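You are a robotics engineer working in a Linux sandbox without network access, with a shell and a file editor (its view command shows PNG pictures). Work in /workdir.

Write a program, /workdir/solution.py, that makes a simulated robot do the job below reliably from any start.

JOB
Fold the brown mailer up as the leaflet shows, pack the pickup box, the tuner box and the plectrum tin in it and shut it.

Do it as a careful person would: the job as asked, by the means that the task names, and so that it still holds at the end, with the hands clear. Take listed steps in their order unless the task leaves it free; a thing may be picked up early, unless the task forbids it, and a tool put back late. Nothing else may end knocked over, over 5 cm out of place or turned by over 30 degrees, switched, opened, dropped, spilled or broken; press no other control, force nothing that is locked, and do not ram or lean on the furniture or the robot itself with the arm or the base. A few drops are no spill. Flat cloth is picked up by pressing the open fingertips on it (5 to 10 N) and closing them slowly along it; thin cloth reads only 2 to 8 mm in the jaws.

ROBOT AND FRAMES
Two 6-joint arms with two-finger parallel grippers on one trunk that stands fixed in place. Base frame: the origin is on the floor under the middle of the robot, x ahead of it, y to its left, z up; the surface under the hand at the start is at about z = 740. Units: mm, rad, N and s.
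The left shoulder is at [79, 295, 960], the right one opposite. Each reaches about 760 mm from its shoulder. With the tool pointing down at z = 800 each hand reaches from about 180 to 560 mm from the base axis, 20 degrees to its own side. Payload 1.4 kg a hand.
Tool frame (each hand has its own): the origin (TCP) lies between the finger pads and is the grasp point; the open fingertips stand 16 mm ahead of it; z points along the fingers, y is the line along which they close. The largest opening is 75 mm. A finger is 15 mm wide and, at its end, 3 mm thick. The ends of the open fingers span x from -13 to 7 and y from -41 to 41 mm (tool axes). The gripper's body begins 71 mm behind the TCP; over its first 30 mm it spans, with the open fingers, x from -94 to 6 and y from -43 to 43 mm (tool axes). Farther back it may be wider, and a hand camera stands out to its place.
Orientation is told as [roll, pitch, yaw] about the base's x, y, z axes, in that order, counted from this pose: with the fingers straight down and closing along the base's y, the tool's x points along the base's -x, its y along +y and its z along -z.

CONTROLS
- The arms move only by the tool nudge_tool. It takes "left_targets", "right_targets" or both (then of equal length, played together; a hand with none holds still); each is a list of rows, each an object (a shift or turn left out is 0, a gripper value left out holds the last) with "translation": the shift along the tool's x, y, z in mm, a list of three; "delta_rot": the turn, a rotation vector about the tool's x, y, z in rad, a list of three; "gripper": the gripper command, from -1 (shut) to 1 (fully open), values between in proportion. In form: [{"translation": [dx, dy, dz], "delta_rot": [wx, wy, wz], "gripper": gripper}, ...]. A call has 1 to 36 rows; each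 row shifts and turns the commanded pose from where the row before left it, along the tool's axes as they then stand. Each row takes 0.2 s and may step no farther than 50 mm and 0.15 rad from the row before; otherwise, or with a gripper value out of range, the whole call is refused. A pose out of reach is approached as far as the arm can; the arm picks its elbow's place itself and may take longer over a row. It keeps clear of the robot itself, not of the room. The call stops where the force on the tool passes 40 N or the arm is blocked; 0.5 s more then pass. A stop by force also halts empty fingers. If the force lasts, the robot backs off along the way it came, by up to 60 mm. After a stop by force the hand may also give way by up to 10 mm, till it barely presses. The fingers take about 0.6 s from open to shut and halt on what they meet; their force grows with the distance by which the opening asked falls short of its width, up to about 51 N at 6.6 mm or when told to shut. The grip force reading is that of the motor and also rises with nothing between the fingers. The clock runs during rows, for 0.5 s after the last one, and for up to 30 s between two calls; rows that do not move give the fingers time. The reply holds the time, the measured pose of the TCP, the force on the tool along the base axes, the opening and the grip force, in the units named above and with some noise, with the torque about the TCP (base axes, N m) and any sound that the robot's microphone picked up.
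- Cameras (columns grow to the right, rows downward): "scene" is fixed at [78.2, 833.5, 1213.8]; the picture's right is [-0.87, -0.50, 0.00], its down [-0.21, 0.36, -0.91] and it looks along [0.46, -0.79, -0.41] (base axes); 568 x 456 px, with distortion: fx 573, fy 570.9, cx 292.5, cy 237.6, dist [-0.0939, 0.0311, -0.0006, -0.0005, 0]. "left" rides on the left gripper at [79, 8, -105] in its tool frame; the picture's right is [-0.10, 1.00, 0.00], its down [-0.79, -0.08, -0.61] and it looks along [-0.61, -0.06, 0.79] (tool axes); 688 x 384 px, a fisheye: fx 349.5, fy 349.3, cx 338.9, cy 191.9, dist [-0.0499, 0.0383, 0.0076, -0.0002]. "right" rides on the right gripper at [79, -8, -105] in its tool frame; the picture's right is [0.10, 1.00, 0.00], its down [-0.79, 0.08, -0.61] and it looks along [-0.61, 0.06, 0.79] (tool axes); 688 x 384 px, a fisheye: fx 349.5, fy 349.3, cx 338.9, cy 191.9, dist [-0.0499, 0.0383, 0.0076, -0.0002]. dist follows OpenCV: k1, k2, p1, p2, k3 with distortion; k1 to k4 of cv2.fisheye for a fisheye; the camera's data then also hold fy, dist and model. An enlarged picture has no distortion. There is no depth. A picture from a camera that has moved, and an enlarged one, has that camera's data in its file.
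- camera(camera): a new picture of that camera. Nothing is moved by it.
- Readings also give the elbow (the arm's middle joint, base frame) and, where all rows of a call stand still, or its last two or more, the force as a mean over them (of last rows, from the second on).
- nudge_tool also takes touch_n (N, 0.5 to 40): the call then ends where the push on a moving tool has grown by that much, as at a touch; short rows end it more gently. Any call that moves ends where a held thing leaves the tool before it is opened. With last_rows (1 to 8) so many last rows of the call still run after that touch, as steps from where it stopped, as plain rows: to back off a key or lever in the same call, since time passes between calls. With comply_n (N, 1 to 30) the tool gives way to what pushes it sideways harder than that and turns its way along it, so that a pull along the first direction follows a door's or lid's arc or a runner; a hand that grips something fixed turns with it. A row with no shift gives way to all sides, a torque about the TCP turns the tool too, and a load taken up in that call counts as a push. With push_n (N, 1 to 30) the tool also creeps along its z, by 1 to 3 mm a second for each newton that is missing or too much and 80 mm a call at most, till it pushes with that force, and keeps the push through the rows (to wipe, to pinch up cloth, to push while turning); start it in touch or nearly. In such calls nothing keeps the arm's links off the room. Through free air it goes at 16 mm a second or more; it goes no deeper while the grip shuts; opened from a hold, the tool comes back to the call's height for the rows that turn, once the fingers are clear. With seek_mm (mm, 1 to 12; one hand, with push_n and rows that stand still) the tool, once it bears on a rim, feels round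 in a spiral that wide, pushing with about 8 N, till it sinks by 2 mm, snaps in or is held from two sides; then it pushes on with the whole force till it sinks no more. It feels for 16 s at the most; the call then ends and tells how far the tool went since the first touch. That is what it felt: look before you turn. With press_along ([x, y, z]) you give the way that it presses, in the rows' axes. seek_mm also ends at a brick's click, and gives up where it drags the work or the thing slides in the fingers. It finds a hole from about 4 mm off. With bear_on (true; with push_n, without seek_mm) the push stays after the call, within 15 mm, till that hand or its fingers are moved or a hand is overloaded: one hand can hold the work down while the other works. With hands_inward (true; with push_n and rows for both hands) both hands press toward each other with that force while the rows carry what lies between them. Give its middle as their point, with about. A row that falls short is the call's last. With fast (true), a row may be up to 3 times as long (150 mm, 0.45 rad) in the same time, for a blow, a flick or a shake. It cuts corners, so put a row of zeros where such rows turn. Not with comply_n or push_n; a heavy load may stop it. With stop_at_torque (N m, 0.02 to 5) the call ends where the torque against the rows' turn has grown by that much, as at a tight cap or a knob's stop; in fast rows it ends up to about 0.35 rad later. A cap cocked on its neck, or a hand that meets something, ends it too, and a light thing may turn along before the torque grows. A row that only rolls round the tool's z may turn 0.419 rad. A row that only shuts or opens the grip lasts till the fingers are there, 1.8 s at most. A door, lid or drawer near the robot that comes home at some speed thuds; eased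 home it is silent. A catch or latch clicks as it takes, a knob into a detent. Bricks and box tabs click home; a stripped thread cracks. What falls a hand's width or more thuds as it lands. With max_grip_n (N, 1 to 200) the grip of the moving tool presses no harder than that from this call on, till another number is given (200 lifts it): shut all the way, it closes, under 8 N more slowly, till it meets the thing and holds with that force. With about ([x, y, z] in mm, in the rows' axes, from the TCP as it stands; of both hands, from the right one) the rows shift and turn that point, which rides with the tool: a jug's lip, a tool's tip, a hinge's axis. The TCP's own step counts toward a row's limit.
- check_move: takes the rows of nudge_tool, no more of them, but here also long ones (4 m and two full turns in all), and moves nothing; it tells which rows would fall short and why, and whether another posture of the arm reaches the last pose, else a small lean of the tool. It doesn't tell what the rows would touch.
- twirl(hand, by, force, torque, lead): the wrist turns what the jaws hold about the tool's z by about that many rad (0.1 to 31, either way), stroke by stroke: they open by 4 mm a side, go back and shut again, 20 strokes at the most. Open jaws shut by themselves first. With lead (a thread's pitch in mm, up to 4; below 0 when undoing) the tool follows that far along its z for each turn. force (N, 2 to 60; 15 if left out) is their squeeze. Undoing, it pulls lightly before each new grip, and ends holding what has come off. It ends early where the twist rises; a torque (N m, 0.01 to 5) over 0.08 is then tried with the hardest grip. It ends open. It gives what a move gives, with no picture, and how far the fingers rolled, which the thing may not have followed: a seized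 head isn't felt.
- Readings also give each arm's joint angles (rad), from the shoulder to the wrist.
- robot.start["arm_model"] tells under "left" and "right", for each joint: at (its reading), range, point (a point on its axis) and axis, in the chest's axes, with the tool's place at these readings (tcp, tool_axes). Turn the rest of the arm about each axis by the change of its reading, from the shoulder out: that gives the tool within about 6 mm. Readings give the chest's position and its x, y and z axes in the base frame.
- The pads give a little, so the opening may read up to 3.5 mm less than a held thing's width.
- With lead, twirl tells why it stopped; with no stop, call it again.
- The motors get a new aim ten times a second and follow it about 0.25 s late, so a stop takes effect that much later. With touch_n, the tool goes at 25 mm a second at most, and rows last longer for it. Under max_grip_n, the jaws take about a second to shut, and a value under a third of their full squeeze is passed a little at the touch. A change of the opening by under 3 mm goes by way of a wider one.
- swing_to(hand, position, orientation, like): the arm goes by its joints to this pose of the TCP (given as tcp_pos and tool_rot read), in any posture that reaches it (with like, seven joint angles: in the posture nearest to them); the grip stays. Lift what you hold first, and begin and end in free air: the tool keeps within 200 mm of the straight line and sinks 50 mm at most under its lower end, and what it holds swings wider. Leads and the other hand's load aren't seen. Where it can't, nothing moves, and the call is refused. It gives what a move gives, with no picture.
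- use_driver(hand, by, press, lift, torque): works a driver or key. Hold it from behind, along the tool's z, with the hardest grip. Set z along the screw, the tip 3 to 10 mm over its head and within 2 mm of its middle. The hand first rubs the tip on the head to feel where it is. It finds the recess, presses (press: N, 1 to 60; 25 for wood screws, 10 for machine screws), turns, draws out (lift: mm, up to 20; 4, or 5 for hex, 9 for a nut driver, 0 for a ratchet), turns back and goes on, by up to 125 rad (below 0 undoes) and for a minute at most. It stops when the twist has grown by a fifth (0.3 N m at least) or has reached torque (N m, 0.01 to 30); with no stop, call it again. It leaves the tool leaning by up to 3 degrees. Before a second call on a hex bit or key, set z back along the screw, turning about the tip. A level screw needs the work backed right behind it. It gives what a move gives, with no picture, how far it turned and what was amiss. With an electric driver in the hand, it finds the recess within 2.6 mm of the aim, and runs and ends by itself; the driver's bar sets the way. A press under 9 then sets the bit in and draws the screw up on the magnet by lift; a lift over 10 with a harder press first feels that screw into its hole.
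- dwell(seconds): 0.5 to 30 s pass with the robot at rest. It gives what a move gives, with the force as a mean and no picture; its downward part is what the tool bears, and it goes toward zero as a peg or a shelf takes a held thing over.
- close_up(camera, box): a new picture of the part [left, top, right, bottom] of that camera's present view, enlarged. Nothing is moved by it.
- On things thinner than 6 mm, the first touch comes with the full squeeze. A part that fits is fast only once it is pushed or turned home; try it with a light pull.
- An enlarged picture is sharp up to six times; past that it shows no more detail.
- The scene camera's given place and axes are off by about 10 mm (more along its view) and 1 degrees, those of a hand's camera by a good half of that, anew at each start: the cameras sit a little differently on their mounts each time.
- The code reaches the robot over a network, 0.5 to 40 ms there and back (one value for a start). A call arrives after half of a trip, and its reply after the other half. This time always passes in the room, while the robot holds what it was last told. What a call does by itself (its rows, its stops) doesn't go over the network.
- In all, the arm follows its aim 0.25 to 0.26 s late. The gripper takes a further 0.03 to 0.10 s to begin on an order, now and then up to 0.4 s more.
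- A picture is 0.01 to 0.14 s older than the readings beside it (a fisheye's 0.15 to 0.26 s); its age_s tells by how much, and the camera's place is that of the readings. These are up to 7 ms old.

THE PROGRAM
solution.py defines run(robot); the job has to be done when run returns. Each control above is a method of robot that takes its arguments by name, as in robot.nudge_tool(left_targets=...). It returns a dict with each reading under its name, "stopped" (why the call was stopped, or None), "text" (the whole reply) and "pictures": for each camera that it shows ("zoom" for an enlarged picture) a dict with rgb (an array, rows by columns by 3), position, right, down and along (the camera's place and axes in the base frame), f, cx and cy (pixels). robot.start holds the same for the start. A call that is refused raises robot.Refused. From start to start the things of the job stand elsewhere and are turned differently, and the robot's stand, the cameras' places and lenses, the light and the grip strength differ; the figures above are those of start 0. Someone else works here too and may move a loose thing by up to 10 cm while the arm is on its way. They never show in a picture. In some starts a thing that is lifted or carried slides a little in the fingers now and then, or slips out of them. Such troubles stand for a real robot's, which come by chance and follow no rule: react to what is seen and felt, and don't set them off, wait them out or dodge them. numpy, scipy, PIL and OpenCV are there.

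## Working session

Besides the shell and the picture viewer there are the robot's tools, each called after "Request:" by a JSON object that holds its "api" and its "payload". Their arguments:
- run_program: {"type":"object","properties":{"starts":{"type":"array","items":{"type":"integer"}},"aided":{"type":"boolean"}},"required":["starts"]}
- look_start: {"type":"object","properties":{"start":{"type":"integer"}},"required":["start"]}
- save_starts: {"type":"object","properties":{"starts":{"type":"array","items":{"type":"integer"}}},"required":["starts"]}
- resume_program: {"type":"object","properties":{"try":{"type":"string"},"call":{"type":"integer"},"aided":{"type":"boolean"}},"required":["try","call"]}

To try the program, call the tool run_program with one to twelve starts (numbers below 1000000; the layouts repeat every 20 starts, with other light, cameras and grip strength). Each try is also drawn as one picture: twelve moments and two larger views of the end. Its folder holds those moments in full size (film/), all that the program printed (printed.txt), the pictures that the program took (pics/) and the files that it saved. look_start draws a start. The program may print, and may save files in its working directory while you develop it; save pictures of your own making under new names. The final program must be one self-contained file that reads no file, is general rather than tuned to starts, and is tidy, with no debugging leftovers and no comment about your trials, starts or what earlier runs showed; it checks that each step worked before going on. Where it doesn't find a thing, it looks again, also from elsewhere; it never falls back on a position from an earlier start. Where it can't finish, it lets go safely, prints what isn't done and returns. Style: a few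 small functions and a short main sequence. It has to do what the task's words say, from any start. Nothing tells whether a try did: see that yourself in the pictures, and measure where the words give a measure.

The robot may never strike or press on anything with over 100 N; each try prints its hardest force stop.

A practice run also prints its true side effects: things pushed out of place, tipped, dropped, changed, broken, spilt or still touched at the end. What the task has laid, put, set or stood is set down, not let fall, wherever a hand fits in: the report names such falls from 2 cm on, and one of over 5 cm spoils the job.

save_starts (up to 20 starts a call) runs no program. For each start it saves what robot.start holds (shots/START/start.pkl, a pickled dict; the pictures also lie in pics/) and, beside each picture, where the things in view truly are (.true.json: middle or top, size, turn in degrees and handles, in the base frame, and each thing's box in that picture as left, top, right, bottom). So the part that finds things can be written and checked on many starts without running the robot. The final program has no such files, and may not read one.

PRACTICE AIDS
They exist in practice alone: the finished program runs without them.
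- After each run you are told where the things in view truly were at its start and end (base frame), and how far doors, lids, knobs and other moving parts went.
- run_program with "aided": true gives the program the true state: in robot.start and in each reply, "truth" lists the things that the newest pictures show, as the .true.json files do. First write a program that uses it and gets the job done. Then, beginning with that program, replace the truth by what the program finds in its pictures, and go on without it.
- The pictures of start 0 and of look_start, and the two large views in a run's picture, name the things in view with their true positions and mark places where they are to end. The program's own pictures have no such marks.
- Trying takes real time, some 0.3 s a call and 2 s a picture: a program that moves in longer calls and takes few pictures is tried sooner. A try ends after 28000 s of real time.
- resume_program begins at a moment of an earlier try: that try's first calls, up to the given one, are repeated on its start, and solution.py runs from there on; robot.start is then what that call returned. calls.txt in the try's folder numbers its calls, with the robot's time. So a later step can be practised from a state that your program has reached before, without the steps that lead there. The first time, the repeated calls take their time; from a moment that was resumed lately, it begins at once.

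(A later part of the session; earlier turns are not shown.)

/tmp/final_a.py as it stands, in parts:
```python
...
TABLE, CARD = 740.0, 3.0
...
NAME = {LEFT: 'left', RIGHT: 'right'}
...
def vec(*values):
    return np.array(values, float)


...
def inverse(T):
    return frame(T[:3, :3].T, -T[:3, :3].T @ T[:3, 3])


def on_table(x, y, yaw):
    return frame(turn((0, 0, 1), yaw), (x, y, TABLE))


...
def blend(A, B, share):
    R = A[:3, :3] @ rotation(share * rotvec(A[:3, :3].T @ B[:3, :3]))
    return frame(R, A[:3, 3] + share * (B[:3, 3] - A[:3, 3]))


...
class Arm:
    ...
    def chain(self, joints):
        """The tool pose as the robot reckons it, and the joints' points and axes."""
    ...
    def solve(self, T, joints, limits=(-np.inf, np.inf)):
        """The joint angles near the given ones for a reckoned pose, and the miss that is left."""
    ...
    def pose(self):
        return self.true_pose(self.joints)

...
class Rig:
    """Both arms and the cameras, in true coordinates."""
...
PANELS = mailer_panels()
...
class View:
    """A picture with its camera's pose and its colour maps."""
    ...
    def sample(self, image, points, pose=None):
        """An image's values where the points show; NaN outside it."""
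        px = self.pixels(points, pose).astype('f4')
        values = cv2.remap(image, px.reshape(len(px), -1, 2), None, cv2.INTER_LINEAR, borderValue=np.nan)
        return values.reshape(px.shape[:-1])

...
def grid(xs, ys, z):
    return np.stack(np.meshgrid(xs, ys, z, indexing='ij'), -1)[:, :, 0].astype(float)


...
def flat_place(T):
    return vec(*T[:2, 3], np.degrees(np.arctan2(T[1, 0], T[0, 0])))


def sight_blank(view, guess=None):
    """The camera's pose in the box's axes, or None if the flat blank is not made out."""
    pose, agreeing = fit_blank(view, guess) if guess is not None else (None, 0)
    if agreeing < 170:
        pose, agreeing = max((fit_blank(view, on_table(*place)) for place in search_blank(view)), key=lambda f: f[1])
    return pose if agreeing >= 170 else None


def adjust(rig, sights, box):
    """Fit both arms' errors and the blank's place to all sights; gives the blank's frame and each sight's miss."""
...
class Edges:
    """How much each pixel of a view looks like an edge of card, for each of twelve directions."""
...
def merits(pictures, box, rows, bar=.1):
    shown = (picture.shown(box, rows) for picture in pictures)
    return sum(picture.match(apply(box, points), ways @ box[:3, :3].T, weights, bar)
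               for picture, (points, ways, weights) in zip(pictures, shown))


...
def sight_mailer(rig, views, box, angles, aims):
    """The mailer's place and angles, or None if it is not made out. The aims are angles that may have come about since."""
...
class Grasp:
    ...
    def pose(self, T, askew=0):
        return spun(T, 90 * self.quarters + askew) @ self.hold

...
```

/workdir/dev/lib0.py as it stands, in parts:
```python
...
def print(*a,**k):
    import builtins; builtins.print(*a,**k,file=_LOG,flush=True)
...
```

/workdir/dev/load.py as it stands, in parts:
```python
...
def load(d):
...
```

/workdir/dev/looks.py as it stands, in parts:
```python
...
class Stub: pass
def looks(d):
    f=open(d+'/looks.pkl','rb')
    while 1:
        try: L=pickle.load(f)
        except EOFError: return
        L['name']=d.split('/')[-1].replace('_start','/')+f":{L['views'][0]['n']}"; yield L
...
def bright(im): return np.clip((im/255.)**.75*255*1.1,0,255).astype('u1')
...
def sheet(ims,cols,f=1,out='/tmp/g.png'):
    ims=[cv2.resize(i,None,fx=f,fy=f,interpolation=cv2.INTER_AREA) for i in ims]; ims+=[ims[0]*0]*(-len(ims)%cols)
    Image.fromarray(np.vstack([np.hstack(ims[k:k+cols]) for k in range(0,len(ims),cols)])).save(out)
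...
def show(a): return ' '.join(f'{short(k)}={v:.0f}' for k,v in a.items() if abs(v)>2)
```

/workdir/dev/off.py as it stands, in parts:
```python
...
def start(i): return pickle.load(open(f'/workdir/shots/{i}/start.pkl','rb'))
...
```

```bash
cd /workdir; dev/py - <<'E'
from looks import *
ims=[]
for d in ('092_start298009','092_start310000'):
    f=sorted(glob.glob(f'/workdir/runs/{d}/pics/*.png'))[-4:]
    ims.append([bright(np.array(Image.open(x).convert('RGB'))) for x in f])
sheet([i for p in zip(*ims) for i in p],2)
E
for r in 088_start50009 088_start5000 088_start6003; do echo $r; sed -n '/== shutting/,$p' runs/$r/log.txt | sed -E 's/ l:[-0-9,]+ e[-0-9,]+ F[-0-9,]+ w[0-9]+//' | cut -c1-150; done
```

```text
088_start50009
== shutting the lid 0 1075.8
[457]hold bm@404,83,741,-7,0 pb@419,80,752,-8,0 tb@417,82,769,171,0 pt@417,86,786,172,0 lwt=94 liw=86
[458]bear 
[461]look [402.5  83.   -7. ] q32 | err [ 1.9 -0.4 -0.2] lt:94
[462] r:75,-47,192 e1,-1,1 F-1,-0,1 w60 pb@419,79,752,-8,0
[463]gripped r:75,-45,192 e1,1,-0 F0,0,2 w2 tf=4 l=-10
[464]c84 r:63,-47,192 e2,-1,1 F-0,0,3 w2 tf=25 l=-7
[465]c84 r:54,-47,185 e3,-1,2 F-0,0,2 w2 tf=56
[466]c78 r:60,-48,173 e3,-2,1 F-1,-1,2 w2 bm@405,83,741,-7,0 tf=90
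[467]c100 r:22,-45,178 e3,1,2 F1,2,-0 w2 bm@404,83,741,-7,0 tf=65 l=10
[468]c115 r:-4,-44,173 e2,2,5 F2,-2,3 w2 tf=54 l=16
[469]c126 r:-21,-45,164 e2,1,7 F0,-0,5 w2 tf=48 l=26
[470]c118 r:-8,-46,171 e3,0,6 F-1,0,0 w2 tb@416,82,769,171,0 tf=52 l=19
[471]c109 r:7,-45,178 e2,1,4 F-1,-1,1 w2 l=11
[472]let go r:-24,-111,187 e-1,3,-1 F1,2,-2 w44 fw=88 bw=91
[473] r:-65,-177,168 e-1,2,-2 F-0,-0,-1 w74 tb@416,81,769,171,0 tf=44
[475]look [402.5  83.   -8. ] q30 b=94 l=4 f=46 rw=101 | err [ 1.9 -0.4 -1.2] lt:94
[476]above r:34,-0,216 e-1,-0,3 F1,1,1 w74 
[477]v114,54 r:5,-1,168 e1,-1,-3 F4,4,4 w74 tf=67 l=21
[478]v131,68 r:-18,-2,132 e2,-1,-2 F0,1,3 w74 tf=75 l=40
[479]v136,80 r:-21,-3,116 e1,-2,-2 F1,1,3 w74 tf=79 l=48
[480]v136,95 r:-18,-1,109 e-2,-1,-2 F-2,1,3 w70 pt@417,85,786,172,0 tf=92
[481]v136,108 r:-10,-1,105 e3,-1,-2 F-1,1,3 w61 tf=110
[482]v138,115 r:-8,-1,103 e3,-1,1 F-3,-1,2 w56 tb@417,81,769,171,0 tf=115
[483]v141,119 r:-11,-1,97 e2,-1,-0 F-2,0,6 w52 bm@404,82,741,-7,0 l=54
[484]v147,119 r:-13,-1,91 e2,-1,1 F-1,2,3 w52 bm@405,82,741,-7,0 l=60
[485]v155,119 r:-14,-1,83 e2,-1,3 F-2,-1,3 w53 l=65
[486]off flap r:-20,0,80 e3,0,-1 F-0,-1,4 w66 tf=103 l=68
[487]pressed r:-27,-1,70 e9,-1,-1 F1,-0,4 w74 l=92 tf=88
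[488]off r:-34,-1,165 e2,-0,-4 F3,4,0 w74 
[489] bm@405,81,741,-7,0 pb@419,78,752,-8,0 tb@417,80,769,171,0 pt@417,84,786,172,0
[497]look [401.5  80.5  -7.3] q35 l=91 f=86 lw=143 rw=133 | err [-0.  -1.2 -0.5] lt:93 lw:103 rw:103
DONE 1146.2
088_start5000
088_start6003sed: can't read runs/088_start5000/log.txt: No such file or directory
sed: can't read runs/088_start6003/log.txt: No such file or directory
```

View /tmp/g.png

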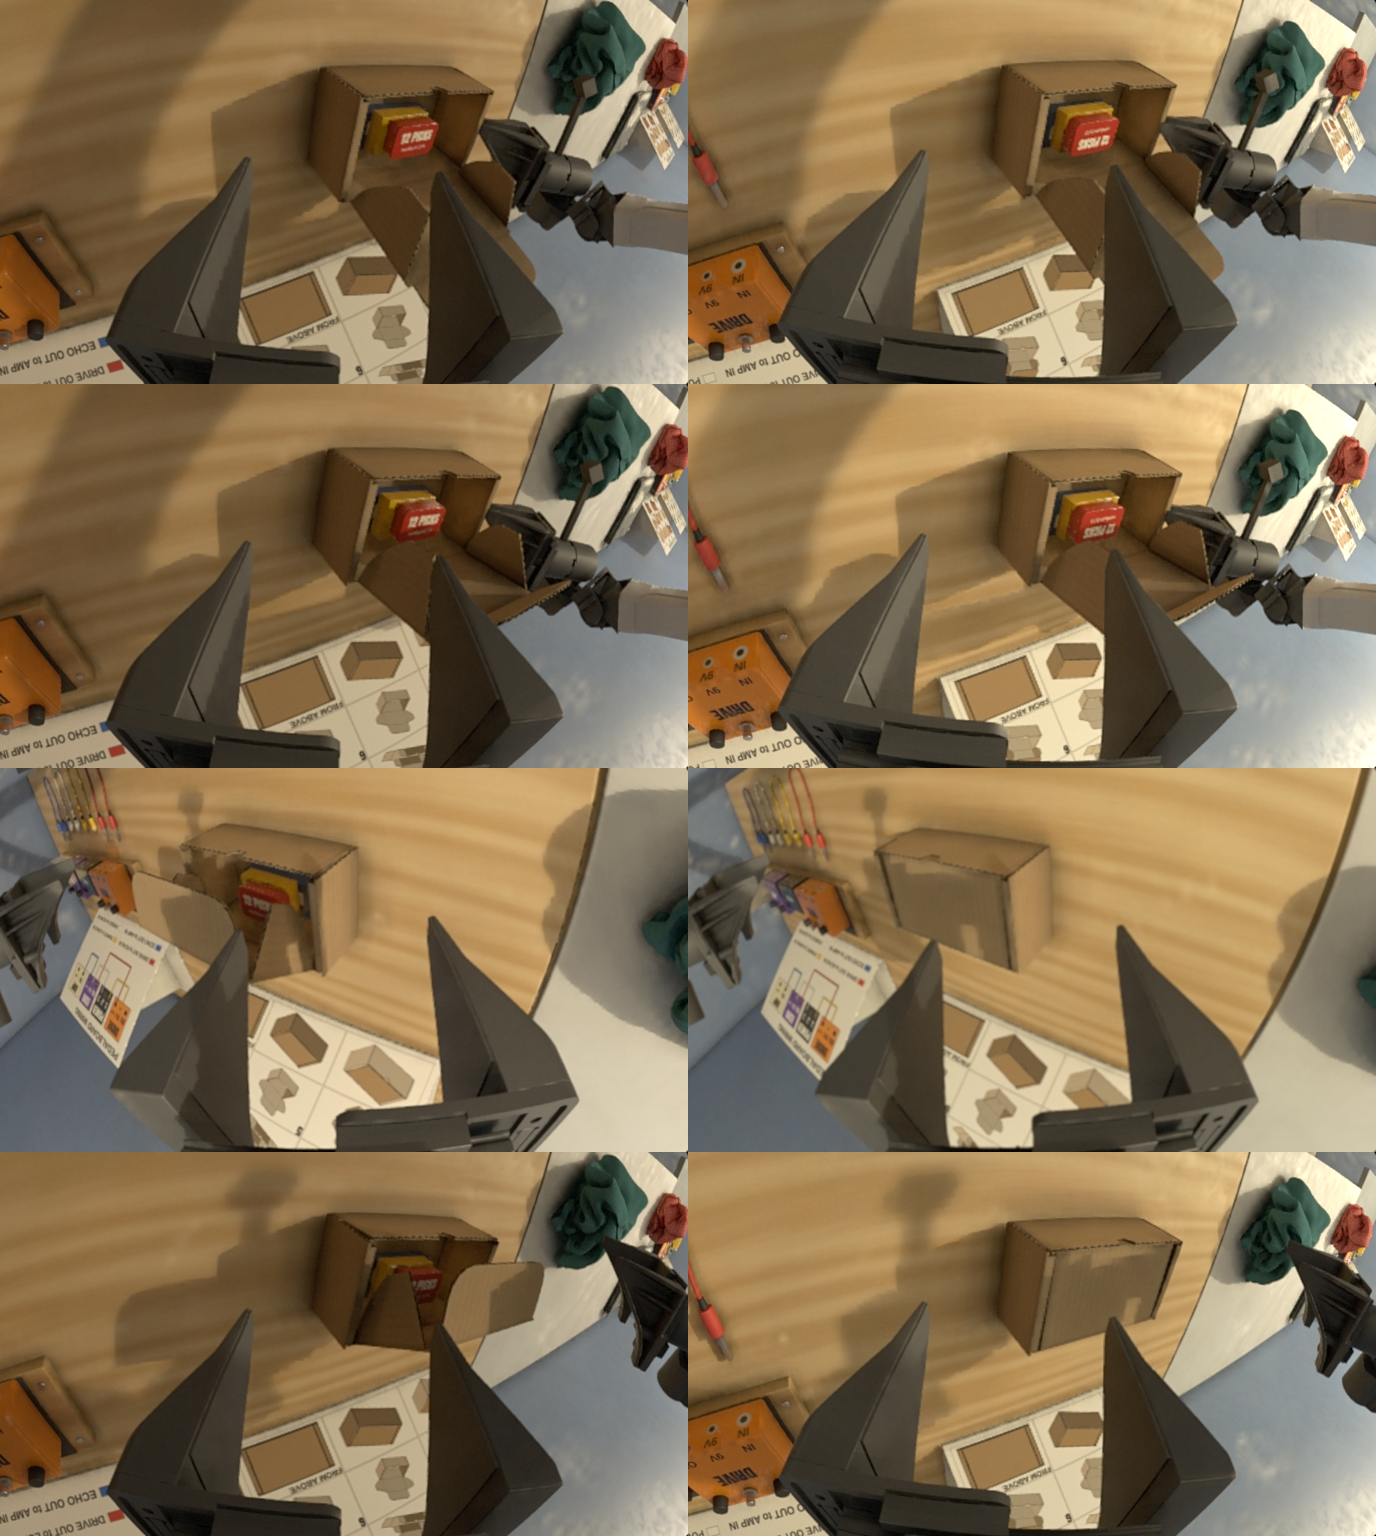

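```bash
cd /workdir; dev/py - <<'E'
from looks import *
ims=[]
for d in ('092_start298009','092_start310000','092_start421002','092_start754005'):
    f=sorted(glob.glob(f'/workdir/runs/{d}/pics/*.png'))[-4:-2]
    ims.append([cv2.resize(bright(np.array(Image.open(x).convert('RGB')))[70:200,440:560],None,fx=3,fy=3,interpolation=cv2.INTER_CUBIC) for x in f])
sheet([i for p in zip(*ims) for i in p],4)
E
for d in runs/092_start{298009,310000,421002,754005,643004}; do tail -42 $d/calls.txt | awk 'NR>1{printf "%.1f%s ",$2-p,substr($4,1,1)}{p=$2}'; echo; done
for d in runs/08[58]_start*; do sed -n '/== shutting/,$p' $d/log.txt | grep -E '\](hold|bear)' | sed -E 's/ r:[-0-9,]+ e[-0-9,]+ F[-0-9,]+ w[0-9]+//; s/ (pb|tb|pt)@[^ ]*//g' | paste -sd' '| cut -c1-190; done
```

```text
3.1n 0.7n 1.4n 1.2d 0.0c 4.3n 1.5n 1.3n 1.5n 1.6n 1.3n 1.1n 0.9n 0.9n 0.9n 1.6n 5.3n 1.2d 0.0c 4.6n 2.3n 2.1n 1.1n 1.0n 0.9n 0.9n 0.9n 1.0n 1.4n 2.3n 1.7n 2.1n 1.3n 0.9n 1.0n 1.1n 4.1n 1.2d 0.0c 1.3d 0.0c 
3.1n 0.8n 1.3n 1.2d 0.0c 4.4n 1.9n 1.3n 1.5n 1.6n 1.3n 1.1n 1.0n 0.9n 0.9n 1.6n 5.3n 1.2d 0.0c 4.6n 2.4n 2.1n 1.1n 1.0n 0.9n 1.4n 1.0n 0.9n 0.9n 2.0n 1.7n 2.1n 1.4n 0.9n 0.9n 1.3n 4.1n 1.3d 0.0c 1.2d 0.0c 
1.3n 1.2d 0.0c 4.5n 1.5n 1.5n 1.6n 1.5n 1.3n 0.9n 1.0n 0.9n 0.9n 1.5n 5.4n 1.2d 0.0c 4.6n 2.3n 2.2n 1.1n 0.9n 0.9n 1.4n 2.2n 0.7n 0.9n 0.9n 1.4n 1.7n 1.8n 2.2n 1.3n 0.9n 1.0n 1.1n 4.6n 1.2d 0.0c 1.2d 0.0c 
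3.1n 0.8n 1.3n 1.2d 0.0c 4.3n 1.5n 1.6n 1.5n 1.6n 1.3n 0.9n 0.9n 0.9n 1.0n 1.5n 5.3n 1.2d 0.0c 4.6n 2.3n 2.1n 1.1n 0.9n 0.9n 1.5n 1.4n 0.9n 1.4n 1.8n 1.7n 2.1n 1.3n 0.9n 1.0n 1.1n 4.3n 1.2d 0.0c 1.2d 0.0c 
3.2n 0.7n 1.4n 1.2d 0.0c 4.4n 1.7n 1.5n 1.6n 1.5n 1.4n 0.9n 0.9n 1.0n 0.9n 1.6n 5.5n 1.2d 0.1c 4.6n 2.3n 2.2n 1.2n 0.9n 1.1n 1.5n 0.9n 0.9n 1.6n 1.7n 1.8n 2.1n 1.3n 1.0n 0.9n 1.1n 4.4n 1.2d 0.1c 1.2d 0.0c 
[445]hold l:-1,85,61 e1,1,-2 F-1,3,24 w14 bm@393,-13,741,-2,0 lwt=94 liw=85 lfe=91 l=-1 [446]bear l:-1,86,62 e1,1,-2 F-1,3,22 w14 
[411]hold l:-2,87,61 e0,3,-3 F-0,3,22 w13 lwt=94 liw=85 [412]bear l:-2,87,61 e0,3,-3 F-1,4,23 w13 
[409]hold l:-3,88,60 e-1,4,-3 F-1,1,23 w14 lwt=94 liw=86 [410]bear l:-3,88,60 e-1,4,-3 F-1,2,23 w14
[424]hold l:-2,86,60 e0,2,-3 F1,4,22 w14 bm@389,17,741,-4,0 [425]bear l:-2,86,61 e0,2,-3 F0,3,22 w14 
[414]hold l:-0,86,62 e2,2,-2 F0,3,22 w14 bm@378,48,741,1,0 lwt=93 liw=87 [415]bear l:-0,86,62 e2,2,-2 F-2,4,22 w14 

[403]hold l:-4,85,59 e-2,1,-5 F3,4,20 w14 bm@405,73,741,-3,0 lwt=94 liw=86 [404]bear l:-4,85,59 e-2,1,-5 F-0,2,21 w14 
[404]hold l:-4,85,60 e-2,1,-3 F0,3,23 w14 bm@394,-18,741,-1,0 lwt=94 liw=85 [405]bear l:-5,85,60 e-3,1,-3 F1,3,22 w14 
[427]hold l:-4,86,58 e-2,2,-5 F0,4,23 w14 bm@398,-68,741,-2,0 lwt=94 liw=85 lbe=91 [428]bear l:-4,86,59 e-2,2,-5 F0,4,22 w14 
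[398]hold l:0,86,61 e2,1,-3 F-1,4,22 w13 bm@391,-30,741,-4,0 lwt=94 liw=85 [399]bear l:-0,86,61 e2,1,-3 F-1,3,22 w13 
[426]hold l:-2,86,59 e0,2,-4 F1,4,21 w13 bm@384,32,741,-3,0 lwt=94 liw=86 [427]bear l:-2,86,59 e0,2,-5 F-1,2,22 w13 
[427]hold l:-2,85,61 e0,1,-2 F-1,2,23 w14 bm@374,-16,741,0,0 [428]bear l:-2,85,62 e0,1,-2 F-2,3,23 w14 

[440]hold l:-2,86,61 e0,2,-2 F1,5,22 w13 bm@397,70,741,-3,0 lwt=94 liw=86 [441]bear l:-2,86,61 e0,2,-2 F-1,3,23 w13 
[449]hold l:-2,86,60 e-0,1,-4 F1,3,22 w14 bm@402,20,741,0,0 lwt=94 liw=85 [450]bear l:-2,85,60 e-0,1,-3 F0,2,22 w14 
[430]hold l:-3,84,59 e-1,0,-5 F-1,3,22 w14 bm@396,28,741,-2,0 lwt=94 liw=86 [431]bear l:-3,84,59 e-1,-0,-5 F-1,3,21 w14 
[439]hold l:-3,85,61 e-1,1,-3 F0,4,21 w13 bm@388,-29,741,1,0 liw=88 lfe=91 [440]bear l:-3,85,61 e-1,1,-3 F-1,5,24 w13 
[458]hold l:-1,87,59 e1,3,-4 F-1,3,20 w14 lwt=94 liw=86 [459]bear l:-1,87,59 e1,3,-4 F1,3,20 w14 
[463]hold l:-2,85,60 e-0,1,-4 F1,3,22 w14 bm@396,4,741,-3,0 [464]bear l:-2,85,60 e-0,1,-4 F1,2,22 w14 
[457]hold l:-4,86,59 e-2,2,-4 F-1,3,21 w14 bm@404,83,741,-7,0 lwt=94 liw=86 [458]bear l:-4,86,59 e-2,2,-4 F-1,3,20 w14 
[440]hold l:-1,86,60 e1,2,-4 F0,2,24 w14 lwt=94 liw=86 [441]bear l:-1,86,60 e1,2,-3 F-0,3,22 w14 
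[430]hold l:-3,86,61 e-1,1,-3 F1,3,22 w14 bm@400,-23,741,-3,0 lwt=94 liw=85 [431]bear l:-3,86,61 e-1,1,-3 F1,2,21 w14 

[438]hold l:-1,86,61 e1,2,-3 F-1,3,20 w13 bm@376,47,741,0,0 [439]bear l:-1,86,61 e1,2,-2 F-1,3,22 w13 
```

View /tmp/g.png

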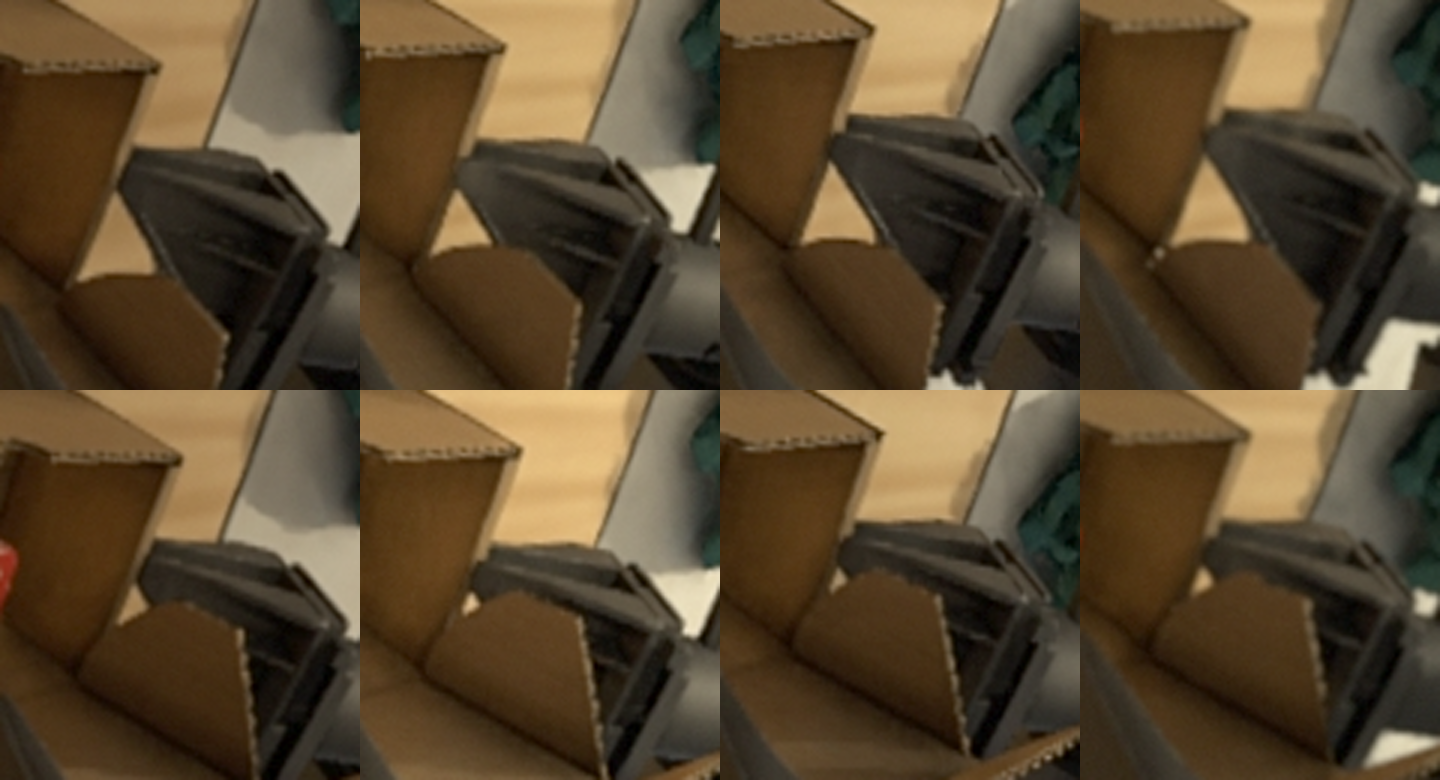

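```bash
cd /workdir; cat dev/pics.py; ls runs/092_start298009/pics | grep png | head -32 | paste -sd' '; ls shots | paste -sd' '; for d in runs/08[0-9]_start* runs/090*; do [ -f $d/looks.pkl ] && grep -q "shutting" $d/log.txt && echo -n "${d#runs/}:$(grep -c '== shutting' $d/log.txt)$(grep -o DONE $d/log.txt) "; done
```

```text
"""rebuild calibrated views from a run's pics/"""
import sys; sys.path.insert(0,'/workdir/dev')
from load import *
import json,os
def truth0(n):
    return {t['name']:t for f in glob.glob(f'/workdir/shots/{n%20}/pics/*.true.json') for t in json.load(open(f))['things']}
def marks(d): return sorted(glob.glob(d+'/mark*.pkl'),key=lambda f:int(f.split('mark')[-1][:-4]))
def views(d,lo=0,hi=9999):
    n=int(d.split('start')[1]); st=pickle.load(open(f'/workdir/shots/{n%20}/start.pkl','rb')); M=pickle.load(open(marks(d)[0],'rb')); A={s:Arm(s,st) for s in NAME}; mount={}
    for s,a in A.items(): a.errors=M['arms'][s][0]; a.card=M['card'][s]; mount[s]=inverse(a.chain(a.joints)[0])@View(st['pictures'][a.name]).given
    for f in sorted(glob.glob(d+'/pics/*[tf].png')):
        k=int(os.path.basename(f)[:3])
        if not lo<=k<=hi: continue
        a=A[1 if 'left' in os.path.basename(f) else -1]; p=json.load(open(f[:-3]+'json')); p['rgb']=np.array(Image.open(f).convert('RGB'))
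        a.joints=a.solve(View(p).given@inverse(mount[a.side]),a.at,a.range)[0]; a.width=75
        v=View(p,a); v.name=d[-7:]+'/'+os.path.basename(f)[:5]; yield v
def things0(d):
    M=pickle.load(open(marks(d)[0],'rb')); T=truth0(int(d.split('start')[1])); return {n:M['S']['W']@on_table(*T[n]['centre'][:2],T[n]['yaw']) for n in THINGS if n in T},M
000_left.png 000_right.png 000_scene.png 004_left.png 009_right.png 014_left.png 018_left.png 021_left.png 025_left.png 028_left.png 032_left.png 036_left.png 041_right.png 044_right.png 048_right.png 051_right.png 055_right.png 058_right.png 062_right.png 067_left.png 069_right.png 073_left.png 075_right.png 078_left.png 080_right.png 084_left.png 086_right.png 091_left.png 094_left.png 107_left.png 113_right.png 116_right.png
0 1 10 11 12 13 14 15 16 17 18 19 2 3 4 5 6 7 8 9
080_start10:1DONE 081_start1:2 081_start17:1DONE 081_start5:2 082_start20:2 082_start22:1DONE 082_start23:2 082_start25:1DONE 082_start31:2 082_start35:1DONE 082_start36:1DONE 082_start39:2 083_start20:1 084_start5:1 085_start41:1DONE 085_start44:1DONE 085_start46:1DONE 085_start47:1DONE 085_start48:1DONE 085_start50:1DONE 085_start52:1DONE 085_start53:1DONE 085_start54:1DONE 085_start57:1DONE 085_start58:1DONE 087_start60:1DONE 087_start62:1DONE 088_start116:1DONE 088_start2003:1DONE 088_start217:1DONE 088_start3005:1DONE 088_start319:1DONE 088_start40007:1DONE 088_start50009:1DONE 088_start60011:1DONE 088_start700012:1DONE 088_start900015:1DONE 
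```

Request:
{"api": "save_starts", "payload": {"starts": [298009]}}

```text
shots/298009: start.pkl, pics/000_scene.true.json, pics/000_right.true.json, pics/000_left.true.json
```

```bash
cd /workdir; export OMP_NUM_THREADS=1; cat > dev/recal.py <<'E'
"""recalibrate from the pics of an unaided run"""
from looks import *
def recal(d):
    n=int(d.split('start')[1]); f=f'/workdir/shots/{n}/start.pkl'; st=pickle.load(open(f if os.path.exists(f) else f'/workdir/shots/{n%20}/start.pkl','rb'))
    rb=Stub(); rb.start=st; rig=Rig(rb); mount={s:inverse(a.chain(a.joints)[0])@View(st['pictures'][a.name]).given for s,a in rig.arms.items()}
    F=sorted(glob.glob(d+'/pics/*t.png'))[2:]
    def view(f):
        a=rig[1 if 'left' in os.path.basename(f) else -1]; p=json.load(open(f[:-3]+'json')); p['rgb']=np.array(Image.open(f).convert('RGB'))
        T=View(p).given@inverse(mount[a.side]); q=a.at
        for k in (.33,.66,1): q=a.solve(blend(a.home,T,k),q,a.range+[[-.05],[.05]])[0]
        a.joints=q; a.width=75; return View(p,a)
    sights=[(v,sight_blank(v)) for v in map(view,F[:2])]; box=sights[0][0].pose@inverse(sights[0][1]); box=adjust(rig,sights,box)[0]
    sights+=[s for s in [(v,sight_blank(v,box)) for v in map(view,F[2:16])] if s[1] is not None]
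    middle = grid(np.arange(-45, 110, 5), np.arange(-70, 70, 5), CARD)
    for side in NAME: rig[side].card=np.nanmedian([[v.sample(im,middle,seen) for im in (v.warmth,v.redness)] for v,seen in sights if v.arm.side==side],(0,2,3))
    box,m=adjust(rig,sights,box); return rig,view,F,m
E
dev/py - <<'E'
from recal import *
rig,view,F,m=recal('/workdir/runs/092_start298009'); print(m)
for s in NAME: print(np.degrees(rig[s].errors[:6]),rig[s].errors[6:9],rig[s].errors[12:15])
ang={k:90 for k in PANELS}; ang.update({'floor':0,'lid':8,'flap':44,'left wing':103,'right wing':103})
V=[view(f) for f in F[-2:]]; box=on_table(393,83,-5)
for aims in ({'lid':91,'flap':87},{'lid':50,'flap':65},{'lid':34,'flap':65}):
    S['qs']=[]; b,a=sight_mailer(rig,V,box,ang,aims); P=[Edges(rig,v) for v in V]
    print(flat_place(b),S['qs'],show(a),merits(P,b,vec(*a.values())[None]))
pickle.dump(dict(hands={h:(a.pose,a.width) for h,a in rig.arms.items()},card={h:a.card for h,a in rig.arms.items()},job='shutting the lid',aims={'lid':91,'flap':87},prior=(b,ang),true=(b,{**ang,'lid':34,'flap':66}),
   views=[dict(n=520,side=v.arm.side,pose=v.pose,seen=[],picture={**v.picture,'rgb':cv2.imencode('.png',v.picture['rgb'])[1]}) for v in V]),open('/workdir/runs/092_start298009/looks.pkl','wb'))
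E
for r in 082_start20 082_start39 081_start1; do echo $r; sed -n '/== shutting the lid 1/,$p' runs/$r/log.txt | sed -E 's/ (pb|tb|pt)@[^ ]*//g' | cut -c1-150 | head -24; done
```

```text
[1.2 1.5 0.8 1.3 0.7 0.7 0.7 0.6 0.9 1.4 1.5 1.  0.9 0.8 1.3 0.7]
[-0.7  0.4  0.   2.1 -2.  -1.5] [ 5.1  1.6 -1.4] [-2.3  2.7  4.4]
[-0.4  0.2  0.2 -0.6 -1.   0.7] [-5.1 -1.6  0.2] [ 1.5 -2.3  5.6]
[390.5  84.5  -5. ] [np.float64(0.29063284957509683)] fr=86 ba=90 li=95 fl=83 lfe=90 lbe=90 lo=90 lt=90 li=90 lw=104 rfe=90 rbe=90 ro=90 rt=90 ri=90 rw=103 [70.3]
[390.   84.5  -5. ] [np.float64(0.2633176528557835)] fr=87 ba=82 li=52 fl=46 lfe=90 lbe=90 lo=90 lt=90 li=90 lw=104 rfe=90 rbe=90 ro=90 rt=90 ri=90 rw=103 [65.7]
[390.  85.  -5.] [np.float64(0.33869689394285113)] fr=88 ba=93 li=31 fl=70 lfe=90 lbe=90 lo=90 lt=90 li=90 lw=103 rfe=90 rbe=90 ro=90 rt=90 ri=90 rw=101 [92.9]
082_start20
== shutting the lid 1 999.7
   mark 439
[441]hold l:-4,84,61 e-2,0,-3 F1,6,23 w13 bm@387,95,741,-3,0 lwt=94 liw=86
[442]bear l:-4,84,61 e-2,0,-3 F0,3,23 w13 
[445]look [385.3  94.7  -3.4] f=91 b=91 l=49 f=49 lfe=90 lbe=90 lo=90 lt=94 li=86 lw=103 rfe=90 rbe=89 ro=90 rt=91 ri=88 rw=103
[446]above r:30,-2,210 e-0,-2,2 F-2,-1,-1 w74 
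[447]s128 r:-11,-4,130 e-1,-4,-8 F-4,-4,0 w74 l=51
[448]v131 r:-19,-6,114 e-2,-5,-8 F2,3,2 w60 l=61 tf=54
[449]v134 r:-24,-7,100 e-9,-6,-13 F0,1,1 w58 l=70 tf=57
[450]v137 r:-22,-8,91 e-10,-7,-14 F-0,0,1 w54 l=80 tf=60
[451]v141 r:-25,-7,84 e-14,-6,-14 F-1,1,2 w51 l=85
[452]v148 r:-30,-3,79 e-17,-3,-10 F-2,1,2 w51 
[453]v155 r:-34,-1,72 e-19,-1,-8 F-3,-0,2 w52 tf=69
[454]off flap r:-36,-4,71 e-12,-3,-10 F-0,-1,2 w66 tf=54
[455]pressed r:-39,-3,76 e-2,-2,6 F1,-0,10 w74 tf=48
[456]off r:-37,0,163 e-0,1,-6 F-1,0,-2 w74 l=53
[457] l:-4,83,68 e-2,-2,3 F1,1,-0 w12 bm@387,94,741,-3,0
[465]look [385.3  93.7  -3.4] f=91 b=91 l=52 f=48 lfe=90 lbe=90 lo=90 lt=93 li=87 lw=103 rfe=90 rbe=89 ro=90 rt=91 ri=89 rw=103
FAILED shutting the lid 1041.2
082_start39
== shutting the lid 1 1028.2
   mark 463
[464] l:-3,98,76 e-1,0,4 F0,-1,0 w12 bm@336,69,741,-27,0
   FAR 1 left [397.6 207.2 852.8] 10.1 [-0.   1.   1.2  1.5  0.7 -0.8]
[465]hold l:-2,86,70 e-0,3,6 F1,6,25 w10 bm@335,69,741,-27,0
[466]bear l:-2,86,70 e-0,3,6 F0,6,25 w10
[467] r:37,-174,168 e-1,-2,-2 F0,0,-0 w74
[469]pic
[469]look [328.5  70.5 -26.4] f=89 b=88 l=5 f=46 lfe=93 lbe=93 lo=46 lt=57 li=64 lw=98 rfe=89 rbe=89 ro=90 rt=90 ri=90 rw=102
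[470]above r:31,-1,209 e0,-1,1 F1,-1,-0 w74 bm@335,68,741,-27,0
[471]s128 r:10,4,169 e18,4,30 F1,-6,14 w74
[472]v131 r:15,5,167 e30,5,44 F0,-9,19 w61 liw=65 lwt=55 lfe=96 lbe=95
[473]v134 r:22,6,162 e34,5,48 F-0,-9,18 w57 bm@336,68,741,-27,0 liw=64 lwt=57 l=4
[474]v137 r:32,7,159 e41,6,52 F1,-8,17 w53 l=0
[475]v141 r:29,9,148 e36,9,48 F-1,-7,15 w50 tf=52 l=7
[476]v148 r:29,10,144 e39,9,53 F2,-6,17 w52 liw=66 tf=58 lwt=54 lfe=98 lbe=98
[477]v155 r:28,10,141 e40,9,58 F1,-4,16 w54 liw=72 tf=61 lwt=49 l=10 llw=100 lfe=101 lbe=100
[478]off flap r:16,18,127 e37,18,45 F6,-2,14 w67 liw=87 l=14 lwt=34 llw=102 low=49 lfe=106 lbe=105
[479]pressed r:7,22,103 e40,21,31 F4,-0,12 w75 liw=79 lwt=42 tf=84 llw=111 lfe=122 lbe=120 bw=89
[480]off r:-23,-8,156 e12,-8,-13 F3,0,-2 w74 bm@306,72,743,-43,1 liw=66 tf=46 lwt=55 llw=108 lfe=119 l=12 lbe=118
[481] l:-2,78,78 e-2,-7,13 F2,1,2 w12 bm@302,78,742,-44,0 llw=105 l=9 lbe=108 lfe=107
[482] l:0,96,75 e0,-3,3 F-2,-2,0 w12 bm@301,80,741,-44,0 low=48 lbe=103 lfe=104
[483] l:-2,138,99 e-2,1,-4 F1,1,-1 w12 bm@301,81,742,-43,0 llw=103
   FAR 1 left [397.6 207.2 852.8] 10.1 [-0.   1.   1.2  1.5  0.7 -0.8]
081_start1
== shutting the lid 1 968.5
   mark 399
[401]hold l:-1,86,62 e1,2,-1 F-0,6,24 w14 bm@378,-28,741,-8,0
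[402]bear l:-1,86,62 e1,2,-1 F-2,5,23 w14 
[404]look [382.4 -35.2  -8.9] f=89 b=91 l=17 f=41 lfe=90 lbe=90 lo=90 lt=94 li=86 lw=103 rfe=90 rbe=89 ro=90 rt=90 ri=89 rw=103
[405]above r:33,-1,210 e2,-1,3 F-1,-1,-0 w75
[406]s118 r:2,-0,168 e-1,-0,-1 F1,1,0 w75 tf=58 l=25
[407]s128 r:-13,-1,144 e-0,-1,0 F1,1,2 w75 tf=69 l=36
[408]s132 r:-13,-2,128 e-0,-2,1 F-0,-1,2 w75 tf=84 l=40
[409]s134 r:-8,-1,116 e-1,-1,1 F-2,-2,1 w75 l=24
[410]s136 r:9,-1,111 e8,-1,6 F-1,-1,1 w75 l=16 tf=63
[411]s140 r:15,-1,107 e11,-1,8 F-4,-3,1 w75 tf=71
[412]in r:4,-0,95 e15,-0,15 F0,-1,5 w55 l=30
[414]off flap r:-1,0,95 e20,0,14 F3,0,5 w64 bm@377,-28,741,-9,0 l=26 tf=69
[415]pressed r:-3,1,95 e31,1,24 F-2,-7,15 w75 l=22 tf=64
   [416] left the tool
[417]off r:-38,-3,165 e-1,-3,-4 F-2,-2,-1 w74 bm@367,-31,741,-15,0 tf=41
[418] l:-3,85,67 e-0,-1,3 F2,0,2 w12 bm@366,-31,741,-15,0
[419] l:-6,99,69 e-4,-1,-4 F-1,-0,0 w12 bm@366,-30,741,-14,0
[421] r:-63,-61,225 e-3,-1,-0 F2,2,1 w74 l=19
[424]look [370.4 -37.  -14.9] f=89 b=91 l=19 f=41 lfe=90 lbe=90 lo=90 lt=93 li=86 lw=103 rfe=90 rbe=90 ro=90 rt=90 ri=89 rw=103
FAILED shutting the lid 1007.7
```

```bash
cd /workdir; ls runs/088_start60011 runs/087_start62 | head -30; cat dev/clear.py | head -40; grep -B7 -A3 TROUBLE runs/087_start62/log.txt | cut -c1-160; for d in runs/08[25789]_start* runs/090*; do echo "$(grep -m1 '^lane' $d/log.txt) $(sed -n '/== the front wall 0/,/== the [fl].* [0-9.]*$/p' $d/log.txt | grep -E '\](hold|a45|front)' | sed -E 's/ (pb|tb|pt|bm)@[^ ]*//g; s/ [lr][bf]e=[-0-9]*//g; s/\[[0-9]*\]//' | head -3| paste -sd' ')"; done | sort -k2 -n | cut -c1-200 | awk 'NR%2==0 || $2>45'
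```

```text
runs/087_start62:
calls.txt
film.png
log.txt
looks.pkl
printed.txt
s163_trouble.png
s180_trouble.png
s503_end.png
solution.py

runs/088_start60011:
calls.txt
film.png
log.txt
looks.pkl
printed.txt
s163_trouble.png
s481_end.png
solution.py
"""offline clearance of the hand against the folded mailer"""
import pickle,numpy as np,glob
G={'far':lambda *a:0,'S':{'fake':1},'note':print}
for f in sorted(glob.glob('/workdir/src/[a-y]_*.py')): exec(compile(open(f).read(),f,'exec'),G)
globals().update(G)
np.set_printoptions(precision=1,suppress=True,linewidth=200)
ST=pickle.load(open('/workdir/shots/4/start.pkl','rb')); ARM={s:Arm(s,ST) for s in (1,-1)}
def boxpts(x,y,z,d=4):
    ax=[np.linspace(a,b,max(2,int(abs(b-a)/d)+1)) for a,b in (x,y,z)]; P=np.stack(np.meshgrid(*ax,indexing='ij'),-1); m=np.ones(P.shape[:3],bool); m[1:-1,1:-1,1:-1]=0; return P[m]
def cyl(c,a,r,l0,l1):
    a=unit(a); e=unit(np.cross(a,(.3,.5,.81))); f=np.cross(a,e); t=np.linspace(0,6.283,36)
    return np.array([c+a*l+q*(e*np.cos(k)+f*np.sin(k)) for l in np.linspace(l0,l1,int(abs(l1-l0)/5)+2) for k in t for q in ((r,) if l not in(l0,l1) else (r,r*.66,r*.33))])
def parts(T,o,side,B):
    fin=[]
    for z in np.arange(16,-72,-3.):
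        x0=np.interp(-z,[-16,0,20,40,56,71],[-8,-20,-35,-55,-97,-97]); t=np.interp(-z,[-16,0,20,40,60],[2,6.5,12,19,24])
        for x in np.linspace(x0,4,int((4-x0)/4)+2):
            for y in (o/2,o/2+t): fin+=[(x,y,z),(x,-y,z)]
    fin=np.array(fin)
    P={'tip':fin[fin[:,2]>-5],'fin':fin[fin[:,2]<=-5],'body':boxpts((-97,5),(-43,43),(-71,-92)),'motor':cyl(vec(-46,0,0),(0,0,1),30,-92,-200),
       'cam':np.vstack([boxpts((-20,70),(-6,6),(-119,-131)),boxpts((67,102),(side*8-17,side*8+17),(-105,-142))])}
    P={k:apply(T,v) for k,v in P.items()}
    a=ARM[side]; q,miss=a.joints_for(B@T,a.at); _,pts,axes=a.chain(q); Bi=inverse(B)
    z=T[:3,2]; ax=Bi[:3,:3]@axes[4]; c=apply(T,(-44,0,-166))
    if ax@(c-apply(Bi,a.points[0]))<0: ax=-ax
    P['wrist']=cyl(c,ax,30,0,100)
    return P,miss,q
def dist(P,M,outline):
    p=apply(inverse(M),P); poly=np.array(outline,float); a,b=poly,np.roll(poly,-1,0); e=b-a
    r=p[:,None,:2]-a; t=np.clip((r*e).sum(2)/(e*e).sum(1),0,1); d=np.linalg.norm(r-t[...,None]*e,axis=2).min(1)
    c=e[:,0]*r[...,1]-e[:,1]*r[...,0]; d[(c>=0).all(1)|(c<=0).all(1)]=0
    return np.hypot(d,np.maximum(abs(p[:,2]-1.5)-1.5,0)).min()
def clear(T,o,side,angles,B=on_table(382,30,0),lim=12,skip=(),show=True):
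    P,miss,q=parts(T,o,side,B); M=folded1(angles); out={}
    for k,pts in P.items():
        if k!='tip' and pts[:,2].min()<lim+18: out[k,'table']=pts[:,2].min()
        for n,(_,_,_,ol) in PANELS.items():
            if (k,n) in skip or k in skip or n in skip: continue
            d=dist(pts,M[n],ol)
            if d<lim: out[k,n]=d
[150]off l:79,190,103 e-1,-0,2 F-4,-2,1 w0 bm@366,79,741,2,0 bw=89 lbe=-22 l=-11
[158]look [370.   80.    1.7] q34 b=83 lw=25 | err [-1.2 -0.2  0.1] l:-11 lbe:-22
== the front wall 0 297.3
[159] l:27,6,17 e-2,0,2 F-3,-0,1 w0 bw=78 rbe=-25
[160]hold l:21,9,3 e-8,3,-1 F4,3,23 w0 bw=76
[162]a45 r:-89,-23,26 e0,0,0 F0,-0,-0 w52 bm@370,80,741,1,0
   STOP stopped in row 8 (left hand): the force on the tool passed its limit at 40 N (the readings are from after the stop); the commanded pose is now the measu
TROUBLE stopped in row 8 (left hand): the force on the tool passed its limit at 40 N (the readings are from after the stop); the commanded pose is now the mea
[167] r:-87,-22,27 e2,0,1 F-1,0,-0 w66 bm@371,80,741,1,0 fw=12
[174]look [375.  81.   1.] q35 b=73 l=-7 rw=-3 | err [-1.2 -0.2  0.4] lbe:-21 rbe:-24
== the front wall 1 327.3
[176]hold l:22,11,2 e-6,5,-1 F3,1,23 w0 
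[178]a45 r:-77,-21,49 e-6,6,1 F-5,1,0 w45 fw=41 rbe=-23
[179]front r:-54,-32,66 e0,0,0 F-0,-1,0 w24 bm@398,89,746,3,5 fw=47 lbe=-18 rbe=-19
   STOP stopped in row 7 (left hand): the force on the tool passed its limit at 40 N (the readings are from after the stop); the commanded pose is now the measu
TROUBLE stopped in row 7 (left hand): the force on the tool passed its limit at 40 N (the readings are from after the stop); the commanded pose is now the mea
[181] l:34,3,11 e0,1,-1 F1,-1,1 w0 bm@398,90,745,3,4
[182] l:21,29,29 e-12,3,-8 F1,0,-1 w0 bm@404,88,742,6,0 fw=39 bw=77
[191]look [408.5  89.    6.7] q15 q32 f=38 | err [-0.7  0.2  1.1] lbe:-18 rbe:-19
lane -70 hold l:23,7,2 e-6,1,-2 F3,-1,17 w0 bw=73 a45 r:-77,-21,48 e-6,6,-0 F-5,2,-2 w46 fw=40 front r:-2,-62,42 e-3,5,2 F-4,1,4 w24 fw=136
lane -35 hold l:19,8,3 e-9,2,-1 F1,1,20 w0 bw=76 a45 r:-68,-19,52 e3,7,3 F-6,1,-3 w45 fw=50 front r:-7,-66,38 e-7,1,-2 F-5,1,4 w25 fw=137
lane -35 hold l:21,7,2 e-8,1,-1 F3,1,19 w0 r:-97,-166,169 e1,-1,-1 F1,-1,-0 w75 l=2
lane -35 hold l:23,11,3 e-6,5,-1 F2,2,24 w0 bw=71 a45 r:-69,-21,52 e2,6,3 F-3,0,-2 w45 fw=48 front r:-5,-66,40 e-5,2,0 F-5,1,4 w24 fw=136
lane -15 hold l:21,10,-1 e-8,4,-4 F1,-0,18 w0 bw=76 a45 r:-70,-21,50 e1,6,2 F-4,1,-1 w46 fw=45 front r:-3,-64,39 e-4,3,-1 F-4,1,4 w24 fw=135
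lane -10 hold l:22,8,2 e-7,2,-2 F2,-1,19 w0 bw=74 a45 r:-72,-19,50 e-1,8,1 F-3,1,-2 w46 fw=46 front r:-5,-65,39 e-6,3,-1 F-4,-0,4 w24 fw=136
lane 20 hold l:18,8,2 e-11,2,-2 F2,-1,22 w0 r:-98,-199,171 e-1,-1,1 F-1,-0,0 w75 bw=63
lane 20 hold l:20,7,1 e-8,1,-3 F2,-0,19 w0 bw=70 a45 r:-74,-25,47 e-3,2,-1 F-5,-0,-2 w46 fw=42 front r:-12,-70,37 e-12,-3,-3 F-4,-1,6 w25 fw=129
lane 20 hold l:21,7,1 e-7,1,-3 F2,-1,21 w0 bw=69 l=-0 a45 r:-75,-22,47 e-4,5,-1 F-5,1,-0 w46 fw=42 front r:-7,-66,39 e-8,1,-1 F-6,1,5 w24 fw=137
lane 20 hold l:21,9,2 e-8,3,-2 F1,-1,21 w0 r:-70,-210,170 e2,-1,0 F0,0,-0 w75 
lane 50 hold l:23,9,2 e-6,3,-2 F1,0,23 w0 bw=68 l=-0 a45 r:-71,-21,51 e0,6,2 F-4,3,-3 w45 fw=47 front r:-4,-62,43 e-4,5,3 F-4,0,6 w25 fw=136
lane 55 hold l:22,8,2 e-6,2,-1 F1,1,23 w0 bw=71 l=-4 a45 r:-66,-22,54 e4,5,5 F-4,1,0 w45 fw=51 front r:-7,-70,39 e-7,-3,-1 F-6,-1,5 w24 fw=136
lane 60 hold l:19,8,2 e-10,2,-2 F3,-0,23 w0 a45 r:-75,-21,47 e-4,6,-1 F-6,1,0 w45 fw=41 front r:-0,-64,44 e-1,3,3 F-5,-0,5 w24 fw=138
lane 60 hold l:19,8,3 e-10,2,-1 F1,-0,24 w0 bw=70 l=-0 a45 r:-75,-20,50 e-4,7,1 F-6,-2,1 w45 fw=43 front r:-2,-62,44 e-2,5,4 F-4,0,5 w24 fw=138
lane 60 hold l:19,8,3 e-9,3,-1 F2,-1,22 w0 bw=68 a45 r:-71,-18,52 e-0,9,3 F-3,3,-2 w45 fw=47 front r:-4,-65,42 e-5,2,2 F-4,0,4 w24 fw=136
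lane 60 hold l:20,7,1 e-9,1,-3 F3,-1,20 w0 bw=71 l=-5 a45 r:-72,-22,50 e-1,5,1 F-3,1,-1 w45 fw=46 front r:-6,-65,42 e-7,2,1 F-4,0,5 w24 fw=136
lane 60 hold l:22,10,2 e-7,4,-2 F1,0,24 w0 bw=75 a45 r:-65,-21,52 e6,6,3 F-4,0,-1 w45 fw=51 front r:-55,-46,57 e0,0,0 F-0,0,-0 w24 bw=77 fw=43
lane 60 hold l:22,12,2 e-7,6,-2 F-2,1,26 w0 bw=68 l=-0 a45 r:-73,-21,50 e-2,6,1 F-4,2,-2 w45 fw=46 front r:-7,-64,41 e-7,3,1 F-6,0,4 w24 fw=137
lane 60 hold l:22,8,3 e-7,2,-0 F1,2,24 w0 r:-87,-133,170 e-0,-0,0 F-1,0,0 w75 bw=75
lane 60 hold l:23,10,3 e-6,4,-0 F0,1,25 w0 r:-84,-221,169 e1,-1,-1 F0,1,-0 w75 bw=72
lane 60 hold l:24,12,2 e-5,6,-2 F1,0,23 w0 a45 r:-66,-20,54 e5,7,5 F-1,2,-4 w45 fw=51 front r:-9,-70,37 e-10,-3,-2 F-6,0,6 w25 fw=134
lane 65 hold l:20,7,1 e-8,1,-3 F4,-2,21 w0 bw=68 l=-0 a45 r:-76,-19,50 e-5,8,2 F-5,0,-2 w46 fw=41 front r:-3,-62,43 e-3,5,3 F-5,1,4 w24 fw=137
lane 65 hold l:21,9,1 e-8,3,-3 F3,-1,20 w0 bw=70 a45 r:-70,-20,52 e0,7,3 F-4,1,-2 w45 fw=48 front r:-9,-66,39 e-10,1,-1 F-4,0,6 w24 fw=137
lane 65 hold l:23,9,3 e-6,3,-1 F1,2,25 w0 bw=72 a45 r:-64,-25,50 e7,2,1 F-2,1,-2 w45 fw=52 front r:-8,-69,38 e-8,-2,-2 F-4,-0,5 w24 fw=136
lane 70 
lane 75 hold l:21,6,1 e-7,0,-3 F1,1,23 w0 bw=70 l=-5 a45 r:-66,-20,52 e4,7,4 F-3,1,-4 w46 fw=48 front r:-6,-67,39 e-6,1,-1 F-5,-0,4 w24 fw=136
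lane 80 hold l:20,7,2 e-8,1,-2 F2,-1,22 w0 bw=66 l=-0 a45 r:-68,-21,52 e3,6,4 F-3,3,-1 w45 fw=50 front r:-6,-68,41 e-6,-1,1 F-5,-1,5 w24 fw=136
lane 90 hold l:20,8,2 e-9,2,-2 F3,-0,23 w0 bw=70 a45 r:-66,-20,54 e4,7,5 F-1,5,-4 w46 fw=50 front r:-3,-66,43 e-3,1,3 F-4,1,4 w24 fw=136
lane 90 hold l:21,8,2 e-8,2,-2 F2,2,22 w0 r:-97,-208,171 e0,0,1 F0,1,0 w75 bw=71
lane 90 hold l:21,9,3 e-8,3,-1 F3,1,23 w0 a45 r:-68,-22,52 e3,5,3 F-5,-0,0 w46 fw=50 front r:-8,-69,38 e-8,-1,-2 F-5,1,5 w24 fw=136
lane 90 hold l:21,9,3 e-8,3,-1 F4,3,23 w0 bw=76 a45 r:-89,-23,26 e0,0,0 F0,-0,-0 w52
lane 90 hold l:22,10,2 e-7,4,-1 F3,1,22 w0 r:-95,-115,170 e2,2,-0 F-0,0,-0 w75 bw=61
lane 90 hold l:23,8,2 e-6,2,-2 F0,0,22 w0 bw=69 a45 r:-75,-20,49 e-4,7,1 F-5,0,-2 w45 fw=42 front r:-1,-64,44 e-2,3,4 F-4,-1,5 w24 fw=137
```

```bash
cd /workdir; dev/py - <<'E'
from looks import *
sheet([np.array(Image.open(f).convert('RGB').resize((640,512))) for f in ('/workdir/runs/087_start62/s163_trouble.png','/workdir/runs/087_start62/s180_trouble.png','/workdir/runs/088_start60011/s163_trouble.png')],3,.8)
E
grep -h STOP runs/087_start62/log.txt runs/088_start60011/log.txt | cut -c1-500
```

```text
   STOP stopped in row 8 (left hand): the force on the tool passed its limit at 40 N (the readings are from after the stop); the commanded pose is now the measured one ['stops so far: 1, the hardest at 40 N', 'stopped in row 8 (left hand): the force on the tool passed its limit at 40 N (the readings are from after the stop); the commanded pose is now the measured one']
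   STOP stopped in row 7 (left hand): the force on the tool passed its limit at 40 N (the readings are from after the stop); the commanded pose is now the measured one ['stops so far: 2, the hardest at 40 N', 'stopped in row 7 (left hand): the force on the tool passed its limit at 40 N (the readings are from after the stop); the commanded pose is now the measured one']
   STOP stopped in row 8 (left hand): the force on the tool passed its limit at 40 N (the readings are from after the stop); the commanded pose is now the measured one ['stops so far: 1, the hardest at 40 N', 'stopped in row 8 (left hand): the force on the tool passed its limit at 40 N (the readings are from after the stop); the commanded pose is now the measured one']
```

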